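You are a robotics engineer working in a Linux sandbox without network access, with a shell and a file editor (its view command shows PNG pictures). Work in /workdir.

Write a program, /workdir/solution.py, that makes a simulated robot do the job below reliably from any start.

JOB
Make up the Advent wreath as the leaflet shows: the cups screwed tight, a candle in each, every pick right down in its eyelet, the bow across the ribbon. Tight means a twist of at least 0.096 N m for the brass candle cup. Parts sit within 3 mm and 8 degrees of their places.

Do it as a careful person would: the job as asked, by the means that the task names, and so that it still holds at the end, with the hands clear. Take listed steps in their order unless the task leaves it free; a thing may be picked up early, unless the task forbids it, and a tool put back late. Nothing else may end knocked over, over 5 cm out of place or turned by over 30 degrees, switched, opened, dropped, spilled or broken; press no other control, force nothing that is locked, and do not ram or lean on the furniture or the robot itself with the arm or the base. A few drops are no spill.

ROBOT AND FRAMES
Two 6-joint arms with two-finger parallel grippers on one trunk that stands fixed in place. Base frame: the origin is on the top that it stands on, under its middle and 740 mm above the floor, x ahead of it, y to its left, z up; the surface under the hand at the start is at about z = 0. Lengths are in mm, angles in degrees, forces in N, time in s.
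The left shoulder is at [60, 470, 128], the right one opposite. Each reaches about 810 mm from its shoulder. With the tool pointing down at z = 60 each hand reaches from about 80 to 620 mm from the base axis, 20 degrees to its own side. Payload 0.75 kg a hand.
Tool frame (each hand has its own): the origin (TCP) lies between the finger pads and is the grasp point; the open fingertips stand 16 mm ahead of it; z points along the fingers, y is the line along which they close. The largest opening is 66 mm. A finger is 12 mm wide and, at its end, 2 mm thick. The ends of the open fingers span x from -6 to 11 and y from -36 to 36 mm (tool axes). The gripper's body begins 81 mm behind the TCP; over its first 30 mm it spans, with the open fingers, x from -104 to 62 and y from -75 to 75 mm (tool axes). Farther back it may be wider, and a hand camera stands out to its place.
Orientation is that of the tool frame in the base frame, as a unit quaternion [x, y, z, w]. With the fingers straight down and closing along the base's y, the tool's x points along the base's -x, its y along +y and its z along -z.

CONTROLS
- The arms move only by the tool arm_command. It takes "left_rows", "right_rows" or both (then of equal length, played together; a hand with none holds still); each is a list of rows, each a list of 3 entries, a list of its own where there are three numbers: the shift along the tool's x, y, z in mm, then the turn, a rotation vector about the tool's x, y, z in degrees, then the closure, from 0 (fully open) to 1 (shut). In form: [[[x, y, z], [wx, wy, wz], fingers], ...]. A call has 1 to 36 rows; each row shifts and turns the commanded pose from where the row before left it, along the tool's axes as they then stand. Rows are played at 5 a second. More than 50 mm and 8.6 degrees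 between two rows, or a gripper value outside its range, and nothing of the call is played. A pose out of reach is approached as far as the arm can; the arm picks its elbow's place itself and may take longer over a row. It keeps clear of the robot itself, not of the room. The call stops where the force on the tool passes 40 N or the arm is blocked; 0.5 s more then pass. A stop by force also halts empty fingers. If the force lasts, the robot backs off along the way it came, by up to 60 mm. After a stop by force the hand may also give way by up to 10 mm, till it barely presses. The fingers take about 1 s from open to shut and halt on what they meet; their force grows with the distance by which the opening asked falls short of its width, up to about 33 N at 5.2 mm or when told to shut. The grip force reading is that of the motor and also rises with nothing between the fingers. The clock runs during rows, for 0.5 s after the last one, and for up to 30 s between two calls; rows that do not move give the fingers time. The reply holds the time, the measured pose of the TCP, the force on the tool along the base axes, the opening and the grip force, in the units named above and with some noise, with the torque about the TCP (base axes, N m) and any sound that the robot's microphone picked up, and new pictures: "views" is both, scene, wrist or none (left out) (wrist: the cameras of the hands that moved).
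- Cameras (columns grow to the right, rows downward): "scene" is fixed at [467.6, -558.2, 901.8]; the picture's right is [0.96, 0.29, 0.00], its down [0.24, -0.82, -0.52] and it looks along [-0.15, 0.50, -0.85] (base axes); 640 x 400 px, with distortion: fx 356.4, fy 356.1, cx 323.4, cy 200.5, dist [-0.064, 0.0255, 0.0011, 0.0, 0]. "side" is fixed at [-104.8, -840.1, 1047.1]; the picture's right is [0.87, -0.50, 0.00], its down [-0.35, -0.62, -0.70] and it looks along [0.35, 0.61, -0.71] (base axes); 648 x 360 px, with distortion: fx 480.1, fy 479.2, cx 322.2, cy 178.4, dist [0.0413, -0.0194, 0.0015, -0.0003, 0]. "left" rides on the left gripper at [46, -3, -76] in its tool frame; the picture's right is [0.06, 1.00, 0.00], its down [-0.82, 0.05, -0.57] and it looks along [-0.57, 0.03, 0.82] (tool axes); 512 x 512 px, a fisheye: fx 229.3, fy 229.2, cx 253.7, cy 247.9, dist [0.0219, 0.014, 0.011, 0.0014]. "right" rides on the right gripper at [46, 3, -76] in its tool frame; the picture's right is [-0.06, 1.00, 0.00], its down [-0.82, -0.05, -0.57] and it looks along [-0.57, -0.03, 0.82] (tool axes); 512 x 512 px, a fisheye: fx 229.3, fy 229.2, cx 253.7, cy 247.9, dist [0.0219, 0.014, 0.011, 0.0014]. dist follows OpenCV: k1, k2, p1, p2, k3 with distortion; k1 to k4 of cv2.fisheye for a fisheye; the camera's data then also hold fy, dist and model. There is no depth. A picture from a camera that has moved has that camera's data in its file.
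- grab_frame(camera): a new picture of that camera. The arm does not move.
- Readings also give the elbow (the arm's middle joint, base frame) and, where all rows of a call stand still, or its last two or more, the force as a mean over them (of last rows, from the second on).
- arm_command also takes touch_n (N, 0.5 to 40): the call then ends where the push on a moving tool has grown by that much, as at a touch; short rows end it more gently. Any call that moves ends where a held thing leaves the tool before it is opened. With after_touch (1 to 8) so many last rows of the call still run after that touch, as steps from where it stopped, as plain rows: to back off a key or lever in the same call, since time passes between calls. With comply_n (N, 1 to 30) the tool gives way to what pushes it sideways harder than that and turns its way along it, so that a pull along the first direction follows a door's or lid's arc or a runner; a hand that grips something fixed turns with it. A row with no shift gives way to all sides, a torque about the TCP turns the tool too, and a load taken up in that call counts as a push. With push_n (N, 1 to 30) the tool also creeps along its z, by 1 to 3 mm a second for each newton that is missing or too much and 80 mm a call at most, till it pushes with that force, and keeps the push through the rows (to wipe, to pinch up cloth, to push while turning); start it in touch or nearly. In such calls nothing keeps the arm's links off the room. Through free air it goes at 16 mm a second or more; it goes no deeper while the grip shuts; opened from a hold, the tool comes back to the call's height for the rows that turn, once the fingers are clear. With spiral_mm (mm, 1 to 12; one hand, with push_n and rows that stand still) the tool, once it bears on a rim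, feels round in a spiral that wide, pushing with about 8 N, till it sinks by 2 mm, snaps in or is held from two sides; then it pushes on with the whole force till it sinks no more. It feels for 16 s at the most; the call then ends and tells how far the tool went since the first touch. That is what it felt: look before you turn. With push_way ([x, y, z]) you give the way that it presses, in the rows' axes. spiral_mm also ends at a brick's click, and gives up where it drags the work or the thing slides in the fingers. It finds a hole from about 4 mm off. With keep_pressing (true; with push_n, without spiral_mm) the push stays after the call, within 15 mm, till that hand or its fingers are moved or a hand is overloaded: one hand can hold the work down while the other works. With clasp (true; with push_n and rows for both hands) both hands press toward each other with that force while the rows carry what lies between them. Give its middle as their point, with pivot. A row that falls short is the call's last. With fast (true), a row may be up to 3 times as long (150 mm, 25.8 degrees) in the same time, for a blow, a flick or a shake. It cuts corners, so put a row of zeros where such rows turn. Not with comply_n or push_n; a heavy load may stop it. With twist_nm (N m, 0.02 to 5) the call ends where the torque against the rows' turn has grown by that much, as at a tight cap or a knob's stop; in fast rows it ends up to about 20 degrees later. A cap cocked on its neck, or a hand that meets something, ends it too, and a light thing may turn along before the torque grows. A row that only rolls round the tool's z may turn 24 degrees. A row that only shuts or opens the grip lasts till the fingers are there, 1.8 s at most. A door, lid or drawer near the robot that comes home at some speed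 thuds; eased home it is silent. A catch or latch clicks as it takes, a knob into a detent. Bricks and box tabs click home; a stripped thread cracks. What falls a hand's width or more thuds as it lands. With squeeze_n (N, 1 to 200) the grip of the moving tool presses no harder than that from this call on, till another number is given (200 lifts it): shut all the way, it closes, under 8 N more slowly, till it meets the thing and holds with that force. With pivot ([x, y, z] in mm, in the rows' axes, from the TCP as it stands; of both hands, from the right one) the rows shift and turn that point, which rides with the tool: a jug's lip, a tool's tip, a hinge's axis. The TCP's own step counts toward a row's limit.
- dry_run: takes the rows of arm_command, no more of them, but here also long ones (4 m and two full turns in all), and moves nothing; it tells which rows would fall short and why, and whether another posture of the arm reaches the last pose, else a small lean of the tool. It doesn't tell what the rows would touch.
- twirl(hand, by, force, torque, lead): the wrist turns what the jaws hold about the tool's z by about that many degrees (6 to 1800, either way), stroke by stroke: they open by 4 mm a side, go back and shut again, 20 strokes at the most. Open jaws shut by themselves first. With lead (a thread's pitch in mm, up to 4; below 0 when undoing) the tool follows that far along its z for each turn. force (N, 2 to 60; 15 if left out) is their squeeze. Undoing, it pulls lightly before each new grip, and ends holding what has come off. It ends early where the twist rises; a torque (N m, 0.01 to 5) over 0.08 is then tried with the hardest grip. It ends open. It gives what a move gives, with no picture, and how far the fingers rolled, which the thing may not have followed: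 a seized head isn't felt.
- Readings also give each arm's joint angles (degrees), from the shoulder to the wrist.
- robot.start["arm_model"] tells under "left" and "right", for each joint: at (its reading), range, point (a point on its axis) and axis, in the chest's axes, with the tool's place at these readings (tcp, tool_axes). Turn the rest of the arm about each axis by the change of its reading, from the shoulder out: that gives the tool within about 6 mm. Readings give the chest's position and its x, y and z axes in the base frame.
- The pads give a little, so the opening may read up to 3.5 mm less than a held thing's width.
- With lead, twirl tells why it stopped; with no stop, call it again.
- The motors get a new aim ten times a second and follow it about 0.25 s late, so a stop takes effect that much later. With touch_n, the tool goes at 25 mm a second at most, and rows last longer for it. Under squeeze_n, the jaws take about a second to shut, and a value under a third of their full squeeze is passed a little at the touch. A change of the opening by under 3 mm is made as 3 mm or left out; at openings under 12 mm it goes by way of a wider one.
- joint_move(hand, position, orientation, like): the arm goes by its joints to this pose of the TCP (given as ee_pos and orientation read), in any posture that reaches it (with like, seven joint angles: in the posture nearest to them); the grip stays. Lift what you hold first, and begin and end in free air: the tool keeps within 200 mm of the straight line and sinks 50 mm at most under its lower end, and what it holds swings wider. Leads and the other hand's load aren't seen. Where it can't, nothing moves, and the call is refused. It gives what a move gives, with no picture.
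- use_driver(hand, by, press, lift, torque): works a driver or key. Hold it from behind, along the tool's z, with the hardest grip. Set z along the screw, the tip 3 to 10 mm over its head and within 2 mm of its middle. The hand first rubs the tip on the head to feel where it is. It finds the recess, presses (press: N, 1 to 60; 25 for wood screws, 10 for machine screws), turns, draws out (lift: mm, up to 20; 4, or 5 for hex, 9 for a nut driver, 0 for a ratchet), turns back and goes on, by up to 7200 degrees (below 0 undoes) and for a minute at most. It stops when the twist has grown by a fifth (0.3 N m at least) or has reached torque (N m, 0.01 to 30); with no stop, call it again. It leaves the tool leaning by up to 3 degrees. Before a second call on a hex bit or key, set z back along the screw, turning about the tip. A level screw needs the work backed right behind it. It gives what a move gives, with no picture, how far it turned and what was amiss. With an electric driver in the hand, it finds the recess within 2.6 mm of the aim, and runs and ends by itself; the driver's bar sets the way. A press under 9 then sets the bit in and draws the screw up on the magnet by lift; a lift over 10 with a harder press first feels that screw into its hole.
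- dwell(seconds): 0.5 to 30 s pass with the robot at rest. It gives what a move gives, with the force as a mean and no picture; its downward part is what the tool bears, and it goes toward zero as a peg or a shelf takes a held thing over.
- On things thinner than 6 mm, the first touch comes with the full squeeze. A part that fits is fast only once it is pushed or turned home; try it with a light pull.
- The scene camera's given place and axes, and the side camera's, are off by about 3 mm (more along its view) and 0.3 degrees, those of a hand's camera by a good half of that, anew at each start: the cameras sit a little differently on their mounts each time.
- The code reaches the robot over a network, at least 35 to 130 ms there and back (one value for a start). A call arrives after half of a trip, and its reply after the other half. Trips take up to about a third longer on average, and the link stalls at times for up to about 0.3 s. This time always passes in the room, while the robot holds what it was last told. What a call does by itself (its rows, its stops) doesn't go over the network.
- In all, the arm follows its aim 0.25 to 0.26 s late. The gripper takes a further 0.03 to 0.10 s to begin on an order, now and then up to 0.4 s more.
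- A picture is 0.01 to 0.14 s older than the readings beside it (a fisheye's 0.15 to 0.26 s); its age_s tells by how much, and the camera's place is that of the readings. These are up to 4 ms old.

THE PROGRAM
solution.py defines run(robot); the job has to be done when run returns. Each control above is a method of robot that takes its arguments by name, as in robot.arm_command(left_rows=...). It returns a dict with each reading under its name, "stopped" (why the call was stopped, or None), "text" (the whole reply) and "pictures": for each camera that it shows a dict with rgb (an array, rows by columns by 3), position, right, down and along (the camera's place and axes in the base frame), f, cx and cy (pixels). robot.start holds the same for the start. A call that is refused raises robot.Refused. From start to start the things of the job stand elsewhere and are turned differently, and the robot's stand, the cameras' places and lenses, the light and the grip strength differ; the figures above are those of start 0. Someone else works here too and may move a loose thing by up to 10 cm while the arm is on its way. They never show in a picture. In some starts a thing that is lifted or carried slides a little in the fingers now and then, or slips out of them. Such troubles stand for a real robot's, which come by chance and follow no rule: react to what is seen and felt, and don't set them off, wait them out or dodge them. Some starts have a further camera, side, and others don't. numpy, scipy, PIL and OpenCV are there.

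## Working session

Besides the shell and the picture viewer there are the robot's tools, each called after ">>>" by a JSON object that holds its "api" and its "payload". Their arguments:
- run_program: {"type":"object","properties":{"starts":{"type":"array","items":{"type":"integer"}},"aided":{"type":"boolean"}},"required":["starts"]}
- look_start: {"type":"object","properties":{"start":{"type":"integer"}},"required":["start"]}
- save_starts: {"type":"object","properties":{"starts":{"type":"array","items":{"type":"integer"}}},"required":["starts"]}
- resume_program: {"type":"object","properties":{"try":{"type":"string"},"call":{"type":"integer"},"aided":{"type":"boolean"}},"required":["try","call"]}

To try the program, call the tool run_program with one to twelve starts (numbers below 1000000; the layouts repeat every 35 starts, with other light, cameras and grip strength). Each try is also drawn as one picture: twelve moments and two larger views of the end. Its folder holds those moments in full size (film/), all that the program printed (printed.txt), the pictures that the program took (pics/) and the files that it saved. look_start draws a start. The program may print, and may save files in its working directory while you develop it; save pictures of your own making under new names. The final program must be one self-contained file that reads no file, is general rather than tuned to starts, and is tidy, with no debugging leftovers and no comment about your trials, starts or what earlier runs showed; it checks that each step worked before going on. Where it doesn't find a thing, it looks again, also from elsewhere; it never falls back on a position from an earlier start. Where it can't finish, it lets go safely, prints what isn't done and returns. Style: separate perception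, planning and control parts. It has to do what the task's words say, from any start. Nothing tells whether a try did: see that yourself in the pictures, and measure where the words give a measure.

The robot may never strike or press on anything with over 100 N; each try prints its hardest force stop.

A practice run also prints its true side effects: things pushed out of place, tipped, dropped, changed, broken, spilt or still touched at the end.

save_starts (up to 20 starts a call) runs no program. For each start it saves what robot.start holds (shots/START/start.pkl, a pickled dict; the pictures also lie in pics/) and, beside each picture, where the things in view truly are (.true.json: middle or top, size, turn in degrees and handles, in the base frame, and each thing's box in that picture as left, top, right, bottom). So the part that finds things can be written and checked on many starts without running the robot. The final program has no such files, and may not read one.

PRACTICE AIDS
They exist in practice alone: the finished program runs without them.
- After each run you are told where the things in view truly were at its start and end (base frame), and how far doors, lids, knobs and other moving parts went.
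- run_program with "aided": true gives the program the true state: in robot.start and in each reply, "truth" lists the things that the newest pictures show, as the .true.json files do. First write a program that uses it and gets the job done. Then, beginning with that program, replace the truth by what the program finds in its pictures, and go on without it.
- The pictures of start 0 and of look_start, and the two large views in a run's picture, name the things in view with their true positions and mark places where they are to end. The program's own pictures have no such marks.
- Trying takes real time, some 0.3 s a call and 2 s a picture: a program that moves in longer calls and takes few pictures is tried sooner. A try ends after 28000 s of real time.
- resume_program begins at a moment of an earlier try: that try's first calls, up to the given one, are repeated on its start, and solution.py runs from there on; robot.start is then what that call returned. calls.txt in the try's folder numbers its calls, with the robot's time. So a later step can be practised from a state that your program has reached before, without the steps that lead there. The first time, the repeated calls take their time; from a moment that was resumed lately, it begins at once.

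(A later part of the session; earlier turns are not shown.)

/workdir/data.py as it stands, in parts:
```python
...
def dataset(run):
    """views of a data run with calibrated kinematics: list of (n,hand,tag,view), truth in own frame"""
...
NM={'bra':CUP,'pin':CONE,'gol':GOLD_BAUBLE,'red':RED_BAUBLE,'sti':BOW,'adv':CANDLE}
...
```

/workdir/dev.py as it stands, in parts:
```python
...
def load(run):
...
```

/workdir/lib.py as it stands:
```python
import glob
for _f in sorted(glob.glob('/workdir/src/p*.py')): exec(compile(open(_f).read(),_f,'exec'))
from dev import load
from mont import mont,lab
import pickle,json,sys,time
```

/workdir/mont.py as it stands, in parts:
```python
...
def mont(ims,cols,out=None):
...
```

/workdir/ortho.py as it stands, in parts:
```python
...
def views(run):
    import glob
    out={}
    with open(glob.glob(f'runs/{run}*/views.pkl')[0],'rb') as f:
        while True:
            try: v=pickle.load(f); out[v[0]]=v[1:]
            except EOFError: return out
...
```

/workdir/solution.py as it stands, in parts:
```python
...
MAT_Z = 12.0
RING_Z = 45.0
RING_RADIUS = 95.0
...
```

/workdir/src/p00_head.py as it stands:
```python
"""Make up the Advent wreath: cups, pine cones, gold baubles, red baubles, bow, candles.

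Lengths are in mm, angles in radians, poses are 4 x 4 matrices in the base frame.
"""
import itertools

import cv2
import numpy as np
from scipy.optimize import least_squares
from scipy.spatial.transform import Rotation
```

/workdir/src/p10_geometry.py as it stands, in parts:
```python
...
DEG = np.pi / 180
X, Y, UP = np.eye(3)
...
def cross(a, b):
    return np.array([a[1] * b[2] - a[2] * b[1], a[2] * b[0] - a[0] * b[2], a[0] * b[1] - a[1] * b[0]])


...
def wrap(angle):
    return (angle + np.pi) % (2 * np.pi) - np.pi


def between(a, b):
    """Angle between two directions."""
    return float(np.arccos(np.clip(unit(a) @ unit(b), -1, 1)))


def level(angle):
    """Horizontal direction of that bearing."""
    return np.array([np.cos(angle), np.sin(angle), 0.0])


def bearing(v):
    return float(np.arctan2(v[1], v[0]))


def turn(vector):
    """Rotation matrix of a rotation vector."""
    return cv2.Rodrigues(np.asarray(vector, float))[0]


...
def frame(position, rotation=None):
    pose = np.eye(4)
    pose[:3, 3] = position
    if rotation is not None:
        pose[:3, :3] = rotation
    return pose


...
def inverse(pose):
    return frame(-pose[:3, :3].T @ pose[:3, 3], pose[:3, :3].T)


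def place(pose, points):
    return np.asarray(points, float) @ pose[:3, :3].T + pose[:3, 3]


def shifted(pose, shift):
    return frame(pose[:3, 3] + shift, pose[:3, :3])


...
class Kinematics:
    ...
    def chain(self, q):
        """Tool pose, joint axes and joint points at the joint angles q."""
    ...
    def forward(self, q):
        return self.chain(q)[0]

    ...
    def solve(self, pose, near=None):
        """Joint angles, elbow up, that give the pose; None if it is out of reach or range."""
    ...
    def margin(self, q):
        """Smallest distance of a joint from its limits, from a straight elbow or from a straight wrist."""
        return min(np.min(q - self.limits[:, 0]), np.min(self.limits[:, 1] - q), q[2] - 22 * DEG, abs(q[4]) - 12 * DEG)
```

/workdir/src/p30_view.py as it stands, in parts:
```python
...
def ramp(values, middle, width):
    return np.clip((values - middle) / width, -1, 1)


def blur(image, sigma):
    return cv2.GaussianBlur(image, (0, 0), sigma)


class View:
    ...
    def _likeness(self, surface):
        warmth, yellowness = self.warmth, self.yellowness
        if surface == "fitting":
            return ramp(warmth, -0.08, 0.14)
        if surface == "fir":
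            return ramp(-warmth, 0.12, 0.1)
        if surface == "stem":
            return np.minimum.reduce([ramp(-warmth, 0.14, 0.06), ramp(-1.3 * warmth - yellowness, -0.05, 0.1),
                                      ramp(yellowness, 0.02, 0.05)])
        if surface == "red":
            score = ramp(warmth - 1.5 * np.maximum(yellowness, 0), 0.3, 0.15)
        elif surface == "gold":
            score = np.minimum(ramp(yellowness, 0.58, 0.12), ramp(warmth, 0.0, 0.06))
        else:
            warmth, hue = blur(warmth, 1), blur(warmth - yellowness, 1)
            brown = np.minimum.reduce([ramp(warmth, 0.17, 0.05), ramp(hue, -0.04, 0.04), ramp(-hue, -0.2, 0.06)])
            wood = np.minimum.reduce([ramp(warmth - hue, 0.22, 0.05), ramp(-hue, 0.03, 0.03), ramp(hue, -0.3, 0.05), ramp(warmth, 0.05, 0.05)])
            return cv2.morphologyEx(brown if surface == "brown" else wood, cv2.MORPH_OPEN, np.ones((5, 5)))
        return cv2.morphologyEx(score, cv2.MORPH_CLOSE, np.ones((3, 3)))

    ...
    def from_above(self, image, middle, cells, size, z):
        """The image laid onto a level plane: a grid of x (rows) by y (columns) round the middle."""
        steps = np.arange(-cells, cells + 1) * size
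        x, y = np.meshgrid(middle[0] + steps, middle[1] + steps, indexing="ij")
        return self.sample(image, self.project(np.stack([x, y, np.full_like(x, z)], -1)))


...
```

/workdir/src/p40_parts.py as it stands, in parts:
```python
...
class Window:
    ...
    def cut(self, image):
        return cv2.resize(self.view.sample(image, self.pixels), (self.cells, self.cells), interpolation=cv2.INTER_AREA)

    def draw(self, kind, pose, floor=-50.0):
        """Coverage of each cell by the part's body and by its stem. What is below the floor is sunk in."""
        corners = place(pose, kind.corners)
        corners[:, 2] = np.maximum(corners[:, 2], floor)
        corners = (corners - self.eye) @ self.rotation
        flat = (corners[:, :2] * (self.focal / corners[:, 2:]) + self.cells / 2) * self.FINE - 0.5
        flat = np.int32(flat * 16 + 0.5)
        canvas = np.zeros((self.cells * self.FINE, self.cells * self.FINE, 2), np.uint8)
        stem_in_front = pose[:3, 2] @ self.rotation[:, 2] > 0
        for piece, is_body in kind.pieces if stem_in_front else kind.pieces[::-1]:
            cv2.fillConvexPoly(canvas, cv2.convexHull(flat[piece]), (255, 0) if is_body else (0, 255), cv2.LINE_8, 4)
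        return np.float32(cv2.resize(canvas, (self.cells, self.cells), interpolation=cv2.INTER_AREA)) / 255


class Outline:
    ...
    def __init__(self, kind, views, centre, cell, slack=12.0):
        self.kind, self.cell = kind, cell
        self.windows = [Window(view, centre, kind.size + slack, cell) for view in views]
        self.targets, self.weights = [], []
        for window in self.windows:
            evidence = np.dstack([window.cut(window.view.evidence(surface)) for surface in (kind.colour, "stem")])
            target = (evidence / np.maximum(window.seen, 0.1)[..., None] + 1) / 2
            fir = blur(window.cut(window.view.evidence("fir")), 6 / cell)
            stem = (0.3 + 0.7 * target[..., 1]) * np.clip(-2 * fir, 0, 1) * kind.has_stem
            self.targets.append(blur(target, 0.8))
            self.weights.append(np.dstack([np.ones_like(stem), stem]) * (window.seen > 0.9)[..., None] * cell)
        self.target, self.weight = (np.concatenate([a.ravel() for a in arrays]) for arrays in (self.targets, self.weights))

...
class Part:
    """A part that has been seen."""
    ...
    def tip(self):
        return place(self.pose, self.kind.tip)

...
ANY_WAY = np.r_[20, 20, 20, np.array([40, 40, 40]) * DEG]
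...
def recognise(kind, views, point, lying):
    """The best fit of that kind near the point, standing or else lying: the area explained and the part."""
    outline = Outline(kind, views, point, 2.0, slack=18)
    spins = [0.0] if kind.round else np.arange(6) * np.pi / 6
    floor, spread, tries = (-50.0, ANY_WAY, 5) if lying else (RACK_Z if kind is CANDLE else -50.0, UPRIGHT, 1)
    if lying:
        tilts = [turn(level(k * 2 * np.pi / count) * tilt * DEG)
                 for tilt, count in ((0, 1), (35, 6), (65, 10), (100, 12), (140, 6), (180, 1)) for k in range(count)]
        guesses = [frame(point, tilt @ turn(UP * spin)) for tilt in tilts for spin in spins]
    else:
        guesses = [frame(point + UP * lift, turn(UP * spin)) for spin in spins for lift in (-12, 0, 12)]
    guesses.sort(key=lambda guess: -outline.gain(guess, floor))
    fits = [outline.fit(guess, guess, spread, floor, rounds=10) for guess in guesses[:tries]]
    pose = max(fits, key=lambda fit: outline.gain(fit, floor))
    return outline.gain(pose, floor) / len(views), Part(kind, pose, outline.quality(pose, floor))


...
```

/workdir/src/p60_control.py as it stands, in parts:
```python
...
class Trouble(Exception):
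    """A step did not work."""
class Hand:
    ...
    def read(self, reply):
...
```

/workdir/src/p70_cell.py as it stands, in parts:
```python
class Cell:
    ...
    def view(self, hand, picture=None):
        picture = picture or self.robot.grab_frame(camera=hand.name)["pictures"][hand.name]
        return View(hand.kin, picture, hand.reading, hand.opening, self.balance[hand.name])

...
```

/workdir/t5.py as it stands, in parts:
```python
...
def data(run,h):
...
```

View /workdir/v/a.png

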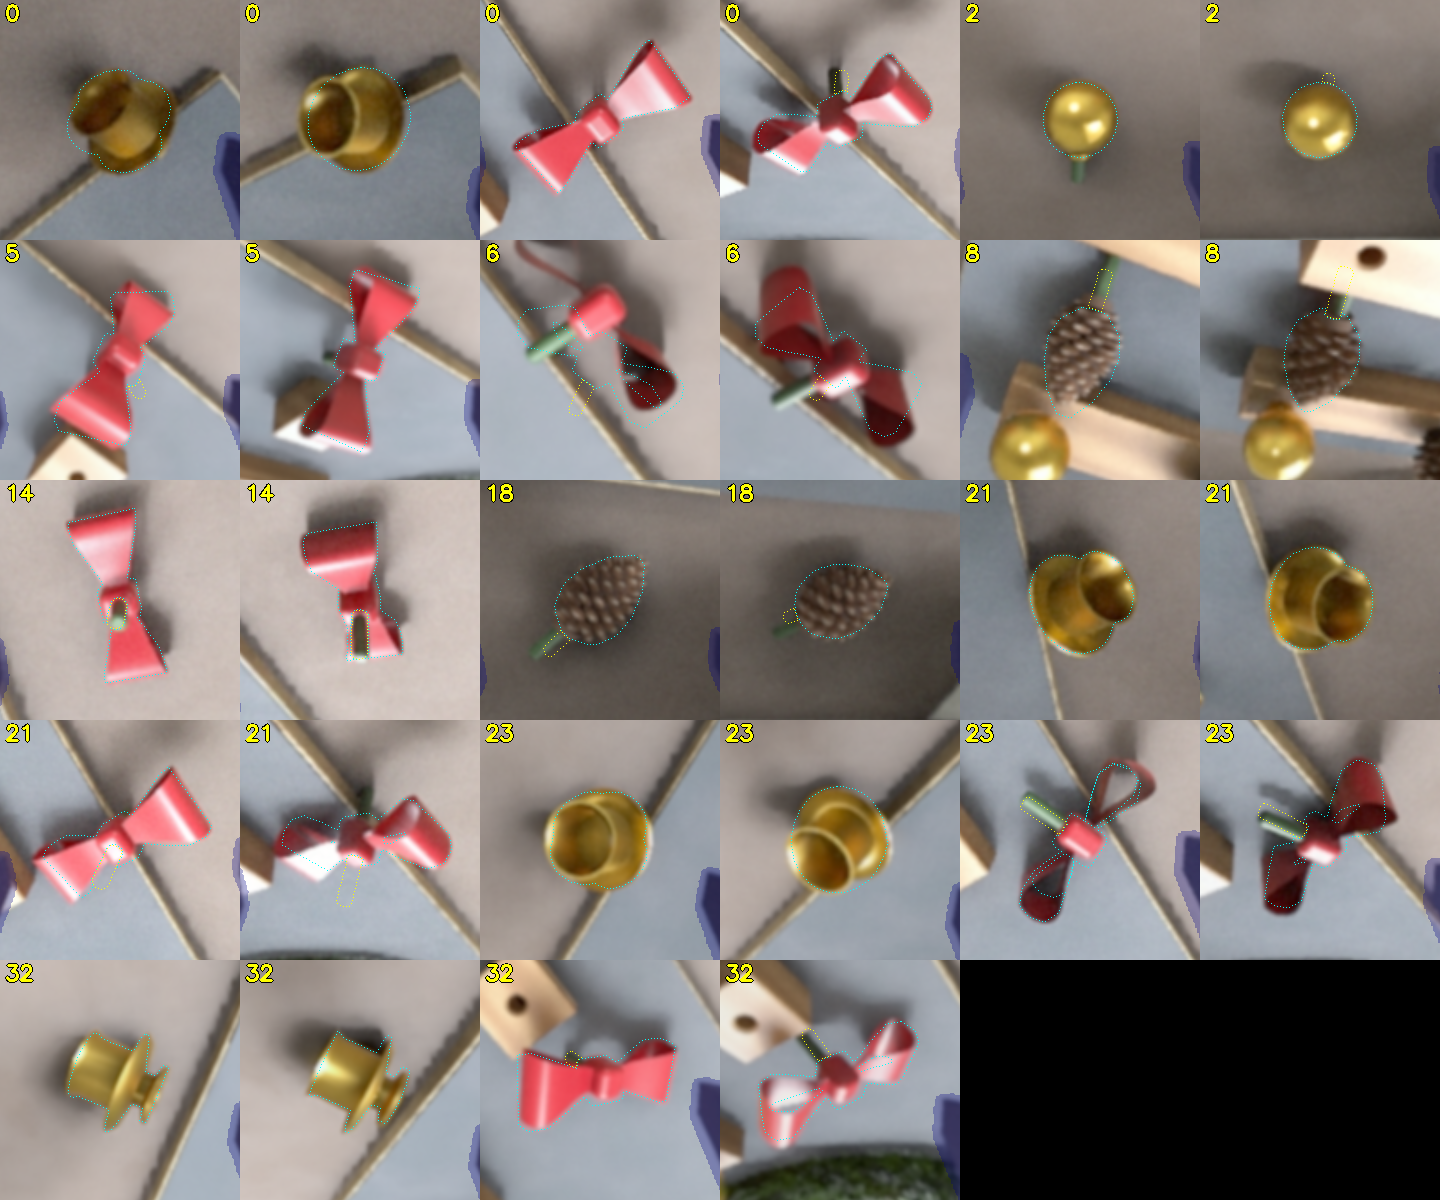

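```bash
cd /workdir
cat > src/p50_plan.py <<'EOF'

# ======================================================================================
# Planning: room to move
# ======================================================================================

DOWN = np.diag([-1.0, 1.0, -1.0])

# The hand as balls of x, y, z and radius in the tool frame; a finger's y counts from half the opening.
FINGER_BALLS = np.array([(x, y, z, radius) for z, y, radius, xs in (
    (14, 1.5, 2, (-3.5, 1, 6)), (7, 2.5, 2.5, (-5, 1, 8)), (-2, 4, 3.5, (-7, 1, 9.5)), (-14, 6.5, 5, (-10, 0, 11)),
    (-28, 10, 7.5, (-13, 0, 13)), (-43, 14, 10, (-15, 0, 15)), (-58, 18, 14, (-14, 16))) for x in xs])
BODY_BALLS = np.array([(x, y, z, 21) for x in (-16, 16) for y in (-62, -31, 0, 31, 62) for z in (-88, -108)]
                      + [(48, 0, -82, 18), (42, 0, -108, 20), (-84, 0, -108, 27), (-50, 0, -125, 25),
                         (0, 0, -140, 38), (0, 0, -175, 38)], float)


def hand_balls(opening, part=None):
    """The hand with what it holds (a part in the tool frame), as balls."""
    finger = FINGER_BALLS + (0, opening / 2, 0, 0)
    balls = [finger, finger * (1, -1, 1, 1), BODY_BALLS]
    if part is not None:
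        corners = place(part.pose, part.kind.corners[::len(part.kind.corners) // 40])
        balls.append(np.column_stack([corners, np.zeros(len(corners))]))
    return np.concatenate(balls)


def moved_balls(pose, balls):
    return np.column_stack([place(pose, balls[:, :3]), balls[:, 3]])


def arm_balls(kin, q, balls):
    """The hand's balls and the arm's links in the base frame."""
    tool, _, joints = kin.chain(q)
    links = np.r_[np.linspace(joints[1], joints[2], 5)[3:], np.linspace(joints[2], joints[4], 7)[1:]]
    return np.r_[moved_balls(tool, balls), np.column_stack([links, np.full(len(links), 40)])]


def gap_between(first, second):
    return float((cdist(first[:, :3], second[:, :3]) - first[:, 3:] - second[:, 3]).min())


class Room:
    """Height map of what the hands must keep clear of."""

    CELL = 3.0
    CELLS = 240
    MIDDLE = np.array([330.0, 0.0])
    REACHES = np.array([0, 3, 6, 9, 12, 18, 27, 39, 54, 69])

    def __init__(self, ring, shoulders):
        steps = np.arange(-self.CELLS, self.CELLS + 1) * self.CELL
        self.x, self.y = np.meshgrid(self.MIDDLE[0] + steps, self.MIDDLE[1] + steps, indexing="ij")
        # The leaflet leans back behind the mat, square to the ring as it was laid out.
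        ahead = level(wrap(4 * ring[2]) / 4)
        beyond = (self.x - ring[0]) * ahead[0] + (self.y - ring[1]) * ahead[1] - 145
        aside = (self.y - ring[1]) * ahead[0] - (self.x - ring[0]) * ahead[1]
        self.fixed = np.where((np.abs(aside) < 220) & (beyond > 0), np.minimum(10 + 1.85 * beyond, 290), 0)
        self.fixed[(self.x > 720) | (np.hypot(self.x, self.y) < 55)] = 900
        for shoulder in shoulders:
            self.fixed[np.hypot(self.x - shoulder[0], self.y - shoulder[1]) < 105] = 110
        self.ground = np.full(self.x.shape, MAT_Z)
        self.unseen = np.full(self.x.shape, True)
        self.heights = self.layers = None

    def cells(self, points):
        return tuple(np.clip(np.round((points[..., :2] - self.MIDDLE) / self.CELL).astype(int) + self.CELLS, 0, 2 * self.CELLS).T)

    def map_ground(self, views):
        """Take the bare table, the mat and the wooden racks from these views."""
        for surface, z, height in (("mat", MAT_Z, MAT_Z), ("table", 0, 0), ("wood", RACK_Z, RACK_Z)):
            both = [view.from_above(np.dstack([view.evidence(surface), view.seen]), self.MIDDLE, self.CELLS, self.CELL, z) for view in views]
            evidence, seen = np.moveaxis(sum(both), -1, 0)
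            sure = np.uint8((evidence > 0.1 * seen) & (seen > 1.5))
            sure = cv2.morphologyEx(cv2.morphologyEx(sure, cv2.MORPH_OPEN, np.ones((3, 3))), cv2.MORPH_CLOSE, np.ones((13, 13)))
            self.ground[sure > 0] = height
        self.unseen &= seen < 1.5

    def furnish(self, ring, parts):
        """Work out the heights with the ring and these parts in the room."""
        heights = np.maximum(self.fixed, np.where(self.unseen, 115, self.ground))
        off_crest = np.abs(np.hypot(self.x - ring[0], self.y - ring[1]) - RING_RADIUS)
        heights = np.float32(np.maximum(heights, np.where(off_crest < 35, RING_Z - 2 - 0.012 * off_crest ** 2, 0)))
        for part in parts:
            corners = place(part.pose, part.kind.corners)
            for piece, _ in part.kind.pieces:
                cover = cv2.fillConvexPoly(np.zeros_like(heights), cv2.convexHull(np.column_stack(self.cells(corners[piece])[::-1]).astype(np.int32)), 1)
                heights = np.maximum(heights, cover * np.float32(corners[piece][:, 2].max()))
        layers = [heights]
        for step in np.diff(self.REACHES):
            layers.append(cv2.dilate(layers[-1], cv2.getStructuringElement(cv2.MORPH_ELLIPSE, (int(2 * step / self.CELL) + 1,) * 2)))
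        self.heights, self.layers = heights, np.dstack(layers)

    def gaps(self, balls):
        """Each ball's distance from the things in the room."""
        above = balls[:, 2:3] - self.layers[self.cells(balls)]
        return np.minimum(above, self.REACHES + 1.5).max(1) - balls[:, 3]


# ======================================================================================
# Planning: grasps
# ======================================================================================

class Grasp:
    """A way to hold a kind of part: the tool's pose in the part's frame."""

    def __init__(self, height, width, reach, lean, spin, cost, passing):
        rotation = turn(UP * spin) @ turn(-Y * lean) @ DOWN
        self.tool = frame(UP * height - rotation @ (1, 0, reach), rotation)
        self.width, self.cost, self.passing = width, cost, passing
        self.family = (height, lean)
        self.opening = min(width + 18, 66)


def grasp_set(kind, height, width, reach, leans, spins=24, passing=False):
    """Grasps at that height above the tip. A lean above zero lets the camera see the tip; each has its cost."""
    return [Grasp(height + kind.tip[2], width, reach, lean * DEG, k * 2 * np.pi / spins, cost, passing)
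            for lean, cost in leans.items() for k in range(spins)]


def head_grasps(kind, height):
    leans = {25: 0.5, 33: 0, 42: 0.3, 52: 1.2, 62: 3, 72: 4, 15: 3, 0: 5, -30: 7, -60: 7, 90: 8, -90: 8, 115: 9, -115: 9}
    return grasp_set(kind, height, 30, 7, leans)


def stem_grasps(kind):
    leans = {sign * lean: cost for lean, cost in ((90, 2), (105, 1), (120, 0.5), (140, 0.5), (160, 1)) for sign in (1, -1)}
    return grasp_set(kind, 7, 6, 10, {**leans, 180: 1}, passing=True)


GRASPS = {
    CUP: grasp_set(CUP, 27, 28, 7, {0: 0.6, 12: 0.2, 24: 0, 35: 0.3, 45: 0.8, 55: 1.5, 65: 3, -20: 2, -40: 4, 78: 5, -78: 6})
    + grasp_set(CUP, 12, 42, 8, {100: 8, -100: 8, 130: 8, -130: 8, 160: 8, -160: 8}, passing=True),
    CONE: head_grasps(CONE, 35) + stem_grasps(CONE),
    GOLD_BAUBLE: head_grasps(GOLD_BAUBLE, 36) + stem_grasps(GOLD_BAUBLE),
    RED_BAUBLE: head_grasps(RED_BAUBLE, 36) + stem_grasps(RED_BAUBLE),
    BOW: grasp_set(BOW, 28, 15, 9, {0: 0, 10: 0, -10: 0.3, 20: 0.6, -20: 1.2, 30: 3, -30: 4}, spins=2) + stem_grasps(BOW),
    CANDLE: grasp_set(CANDLE, 72, 22, 3, {15: 1, 30: 0.2, 45: 0, 60: 0.2, 75: 0.8, 90: 2, 0: 2, -30: 4})
    + grasp_set(CANDLE, 74, 22, 8, {55: 2.5, 70: 2.5, 90: 3}),
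}
# How far the tip sinks below the rim of its seat, and that rim's height.
SEAT_DEPTH = {CUP: 8.0, CONE: 18.0, GOLD_BAUBLE: 18.0, RED_BAUBLE: 18.0, BOW: 18.0, CANDLE: 20.0}
SEAT_RIM = {CUP: 52.0, CONE: 45.0, GOLD_BAUBLE: 45.0, RED_BAUBLE: 45.0, BOW: 45.0, CANDLE: 76.0}


# ======================================================================================
# Planning: postures and routes
# ======================================================================================

class Planner:
    """Finds postures and routes for one arm that keep clear of the room and of the other arm."""

    def __init__(self, room, hand, other):
        self.room, self.hand, self.kin = room, hand, hand.kin
        self.other = arm_balls(other.kin, other.q, other.balls)

    def clearance(self, q, balls):
        balls = arm_balls(self.kin, q, balls)
        return min(float(self.room.gaps(balls).min()), gap_between(balls, self.other))

    def strain(self, q):
        """How awkward a posture is."""
        bent = (q[3] / (55 * DEG)) ** 2 + (q[5] / (110 * DEG)) ** 2
        return bent + 2 * max(0.0, 1 - self.kin.margin(q) / (15 * DEG)) + 1.5 * (q[4] < 0)

    def judge(self, poses, balls, least=0.0):
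        """Cost of going through these tool poses, with the first posture; the cost is infinite if one fails."""
        first, q, strain, gap = None, None, 0.0, np.inf
        for pose in poses:
            last, q = q, self.kin.solve(pose, q)
            if q is None or self.kin.margin(q) < 0 or last is not None and np.abs(q - last).max() > 40 * DEG:
                return np.inf, None
            first = q if first is None else first
            gaps = self.room.gaps(arm_balls(self.kin, q, balls))
            gap = min(gap, gaps[:6 * 7 - 2].min() + 5, gaps[6 * 7 - 2:].min())
            if gaps.min() < least:
                return np.inf, None
            strain = max(strain, self.strain(q))
        return strain + 3 * max(0.0, 1 - gap / 10), first

    def seating(self, held, seat, facing):
        """The best pose of the held part with its tip at the seat's rim, and its cost."""
        kind, best = held.kind, (np.inf, None)
        balls = hand_balls(GRASPS[kind][0].width + 10)
        for spin in np.arange(24) * np.pi / 12 if kind.round else (facing, facing + np.pi):
            pose = frame(seat - kind.tip, turn(UP * spin))
            tool = pose @ inverse(held.pose)
            cost, _ = self.judge([shifted(tool, UP * lift) for lift in (-SEAT_DEPTH[kind], 25)], balls, least=-1.5)
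            best = min(best, (cost, pose), key=lambda option: option[0])
        return best

    def picking(self, part, grasp):
        """Cost of taking the part with that grasp."""
        tool = part.pose @ grasp.tool
        if tool[2, 2] > -0.3:
            return np.inf
        poses = [tool, shifted(tool, -20 * tool[:3, 2]), shifted(tool, -45 * tool[:3, 2]), shifted(tool, 35 * UP)]
        return self.judge(poses, hand_balls(grasp.opening), least=-1.5)[0]

    def best_grasp(self, part, seat, facing):
        """The cost of the cheapest grasp, the grasp, and whether it serves to seat the part."""
        seatings, best = {}, (np.inf, None, False)
        for grasp in sorted(GRASPS[part.kind], key=lambda grasp: grasp.cost):
            cost = grasp.cost + self.picking(part, grasp) if grasp.cost < best[0] else np.inf
            if cost >= best[0]:
                continue
            if grasp.family not in seatings:
                held = Part(part.kind, inverse(grasp.tool))
                seatings[grasp.family] = np.inf if grasp.passing else self.seating(held, seat, facing)[0]
            direct = seatings[grasp.family] < np.inf
            cost += seatings[grasp.family] if direct else 15 if grasp.passing else 20
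            best = min(best, (cost, grasp, direct), key=lambda option: option[0])
        return best

    def viewpoints(self, target, count, seen_from=()):
        """Postures that show the target from directions as far apart as can be."""
        options, mount = [], self.kin.mount()
        outward = level(bearing(target - self.kin.shoulder))
        for azimuth, slope, distance, nod, lean in itertools.product(range(0, 360, 30), (25, 50), (140, 180, 230), (0, 25), (0, 25)):
            way = level(azimuth * DEG) * np.sin(slope * DEG) - UP * np.cos(slope * DEG)
            rotation = turn(cross(outward, UP) * lean * DEG) @ turn(UP * azimuth * DEG) @ turn(-Y * nod * DEG) @ DOWN
            ray = way @ rotation @ mount[:3, :3]
            if abs(ray[0]) > 0.12 and ray[1] > -0.35 or not -0.7 < ray[1] < 0.35:
                continue
            cost, q = self.judge([frame(target - way * distance - rotation @ mount[:3, 3], rotation)], self.hand.balls, least=18)
            if q is not None:
                line = np.column_stack([target - way * np.arange(24, distance, 8)[:, None], np.zeros(len(np.arange(24, distance, 8)))])
                options.append((0.3 * cost + distance / 100 + 2 * (self.room.gaps(line).min() < 10), way, q))
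        chosen, ways = [], list(seen_from)
        while options and len(chosen) < count:
            _, way, q = min(options, key=lambda option: option[0] - 3 * min([between(option[1], w) for w in ways] + [1.2]))
            chosen.append(q)
            ways.append(way)
        return chosen

    def _passable(self, start, end, least):
        """Whether the way between two postures is clear; near each end it need be no wider than there."""
        count = int(np.abs(end - start).max() / (1.5 * DEG)) + 2
        shares = np.linspace(0, 1, count)
        length = np.abs((end - start) * (600, 500, 400, 150, 200, 80)).sum()
        for share in sorted(shares, key=lambda share: abs(share - 0.5)):
            needed = min(14.0, least[0] + 0.1 * length * share, least[1] + 0.1 * length * (1 - share))
            if self.clearance(start + (end - start) * share, self.hand.balls) < needed:
                return False
        return True

    def _raised(self, q):
        """The posture itself, then others that are drawn back and up from it."""
        pose = self.kin.forward(q)
        inward = level(bearing(self.kin.shoulder - pose[:3, 3]))
        shifts = [-45 * pose[:3, 2], 50 * UP, 60 * UP + 50 * inward, 110 * UP, 120 * UP + 90 * inward, 170 * UP + 150 * inward]
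        raised = [self.kin.solve(shifted(pose, shift), q) for shift in shifts]
        return [q] + [other for other in raised if other is not None and np.abs(other - q).max() < 70 * DEG]

    def route(self, goal):
        """Postures to pass on the way to the goal, the goal included."""
        ends = [self._raised(self.hand.q), self._raised(goal)]
        least = [[self.clearance(q, self.hand.balls) - 1.5 for q in postures] for postures in ends]
        usable = [[k for k, q in enumerate(postures) if k == 0 or gaps[k] > 12 and self._passable(postures[0], q, (gaps[0], gaps[k]))]
                  for postures, gaps in zip(ends, least)]
        for i, j in sorted(itertools.product(*usable), key=sum):
            if self._passable(ends[0][i], ends[1][j], (least[0][i], least[1][j])):
                return [ends[0][i]] * (i > 0) + [ends[1][j]] * (j > 0) + [goal]
        middle = self.hand.rest_posture
        for i, j in sorted(itertools.product(*usable), key=sum):
            if self._passable(ends[0][i], middle, (least[0][i], 14)) and self._passable(middle, ends[1][j], (14, least[1][j])):
                return [ends[0][i]] * (i > 0) + [middle] + [ends[1][j]] * (j > 0) + [goal]
        raise Trouble(f"the {self.hand.name} arm finds no free way")
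EOF
sed -i 's/^from scipy.spatial.transform import Rotation/from scipy.spatial.distance import cdist\nfrom scipy.spatial.transform import Rotation/' src/p00_head.py
python - <<'EOF'
s=open('/workdir/src/p30_view.py').read()
s=s.replace('''        if surface == "stem":''','''        if surface == "mat":
            return np.minimum(ramp(-warmth, 0.01, 0.03), ramp(-yellowness, 0.02, 0.03))
        if surface == "table":
            return np.minimum.reduce([ramp(warmth, 0.04, 0.03), ramp(-warmth, -0.22, 0.03), ramp(-yellowness, -0.2, 0.03)])
        if surface == "stem":''')
s=s.replace('''            score = ramp(warmth - 1.5 * np.maximum(yellowness, 0), 0.3, 0.15)
        elif surface == "gold":
            score = np.minimum(ramp(yellowness, 0.58, 0.12), ramp(warmth, 0.0, 0.06))''','''            score = ramp(warmth - 1.5 * np.maximum(yellowness, -0.03), 0.28, 0.14)
            score = np.maximum(score, np.minimum(ramp(self.rgb[..., 0], 200, 25), ramp(-yellowness, -0.03, 0.03)).clip(-1, 0))
        elif surface == "gold":
            score = np.minimum(ramp(yellowness, 0.58, 0.12), ramp(warmth, 0.0, 0.06))''')
open('/workdir/src/p30_view.py','w').write(s)
s=open('/workdir/src/p40_parts.py').read()
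s=s.replace('''            fir = blur(window.cut(window.view.evidence("fir")), 6 / cell)
            stem = (0.3 + 0.7 * target[..., 1]) * np.clip(-2 * fir, 0, 1) * kind.has_stem''','''            fir = blur(np.maximum(window.cut(window.view.evidence("fir")), 0), 7 / cell)
            stem = (0.4 + 0.6 * target[..., 1]) * np.clip(3 - 5 * fir, 0, 1) * kind.has_stem''')
s=s.replace('floor=-50.0','floor=-np.inf').replace('(-50.0, ANY_WAY, 5)','(-np.inf, ANY_WAY, 6)').replace('else -50.0','else -np.inf')
open('/workdir/src/p40_parts.py','w').write(s)
EOF
cat > t21.py <<'EOF'
from data import *
ims=[]
for s in (0,8,18,23):
    V,T,ring,K=dataset(f'014_start{s}'); S=[v for v in V if v.tag=='survey']
    t0=time.time(); R=Room(ring,[k.shoulder for k in K.values()]); R.map_ground(S); t1=time.time()
    R.furnish(ring,[Part(NM[t['name'][:3]],frame([*t['p'][:2],t['foot_top_z'][0]-NM[t['name'][:3]].tip[2]])) for t in T if t['name']!='fir ring']); print(t1-t0,time.time()-t1)
    ims.append(cv2.resize(cv2.applyColorMap(np.uint8(np.clip(R.heights[110:380,40:440]*2,0,255))[::-1,::-1],cv2.COLORMAP_TURBO),None,fx=1.6,fy=1.6))
mont(ims,2,'v/a.png')
EOF
python t21.py
```

```text
1.0953426361083984 0.03270411491394043
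0.7767457962036133 0.026978015899658203
0.738685131072998 0.033556461334228516
0.749342679977417 0.030212879180908203
```

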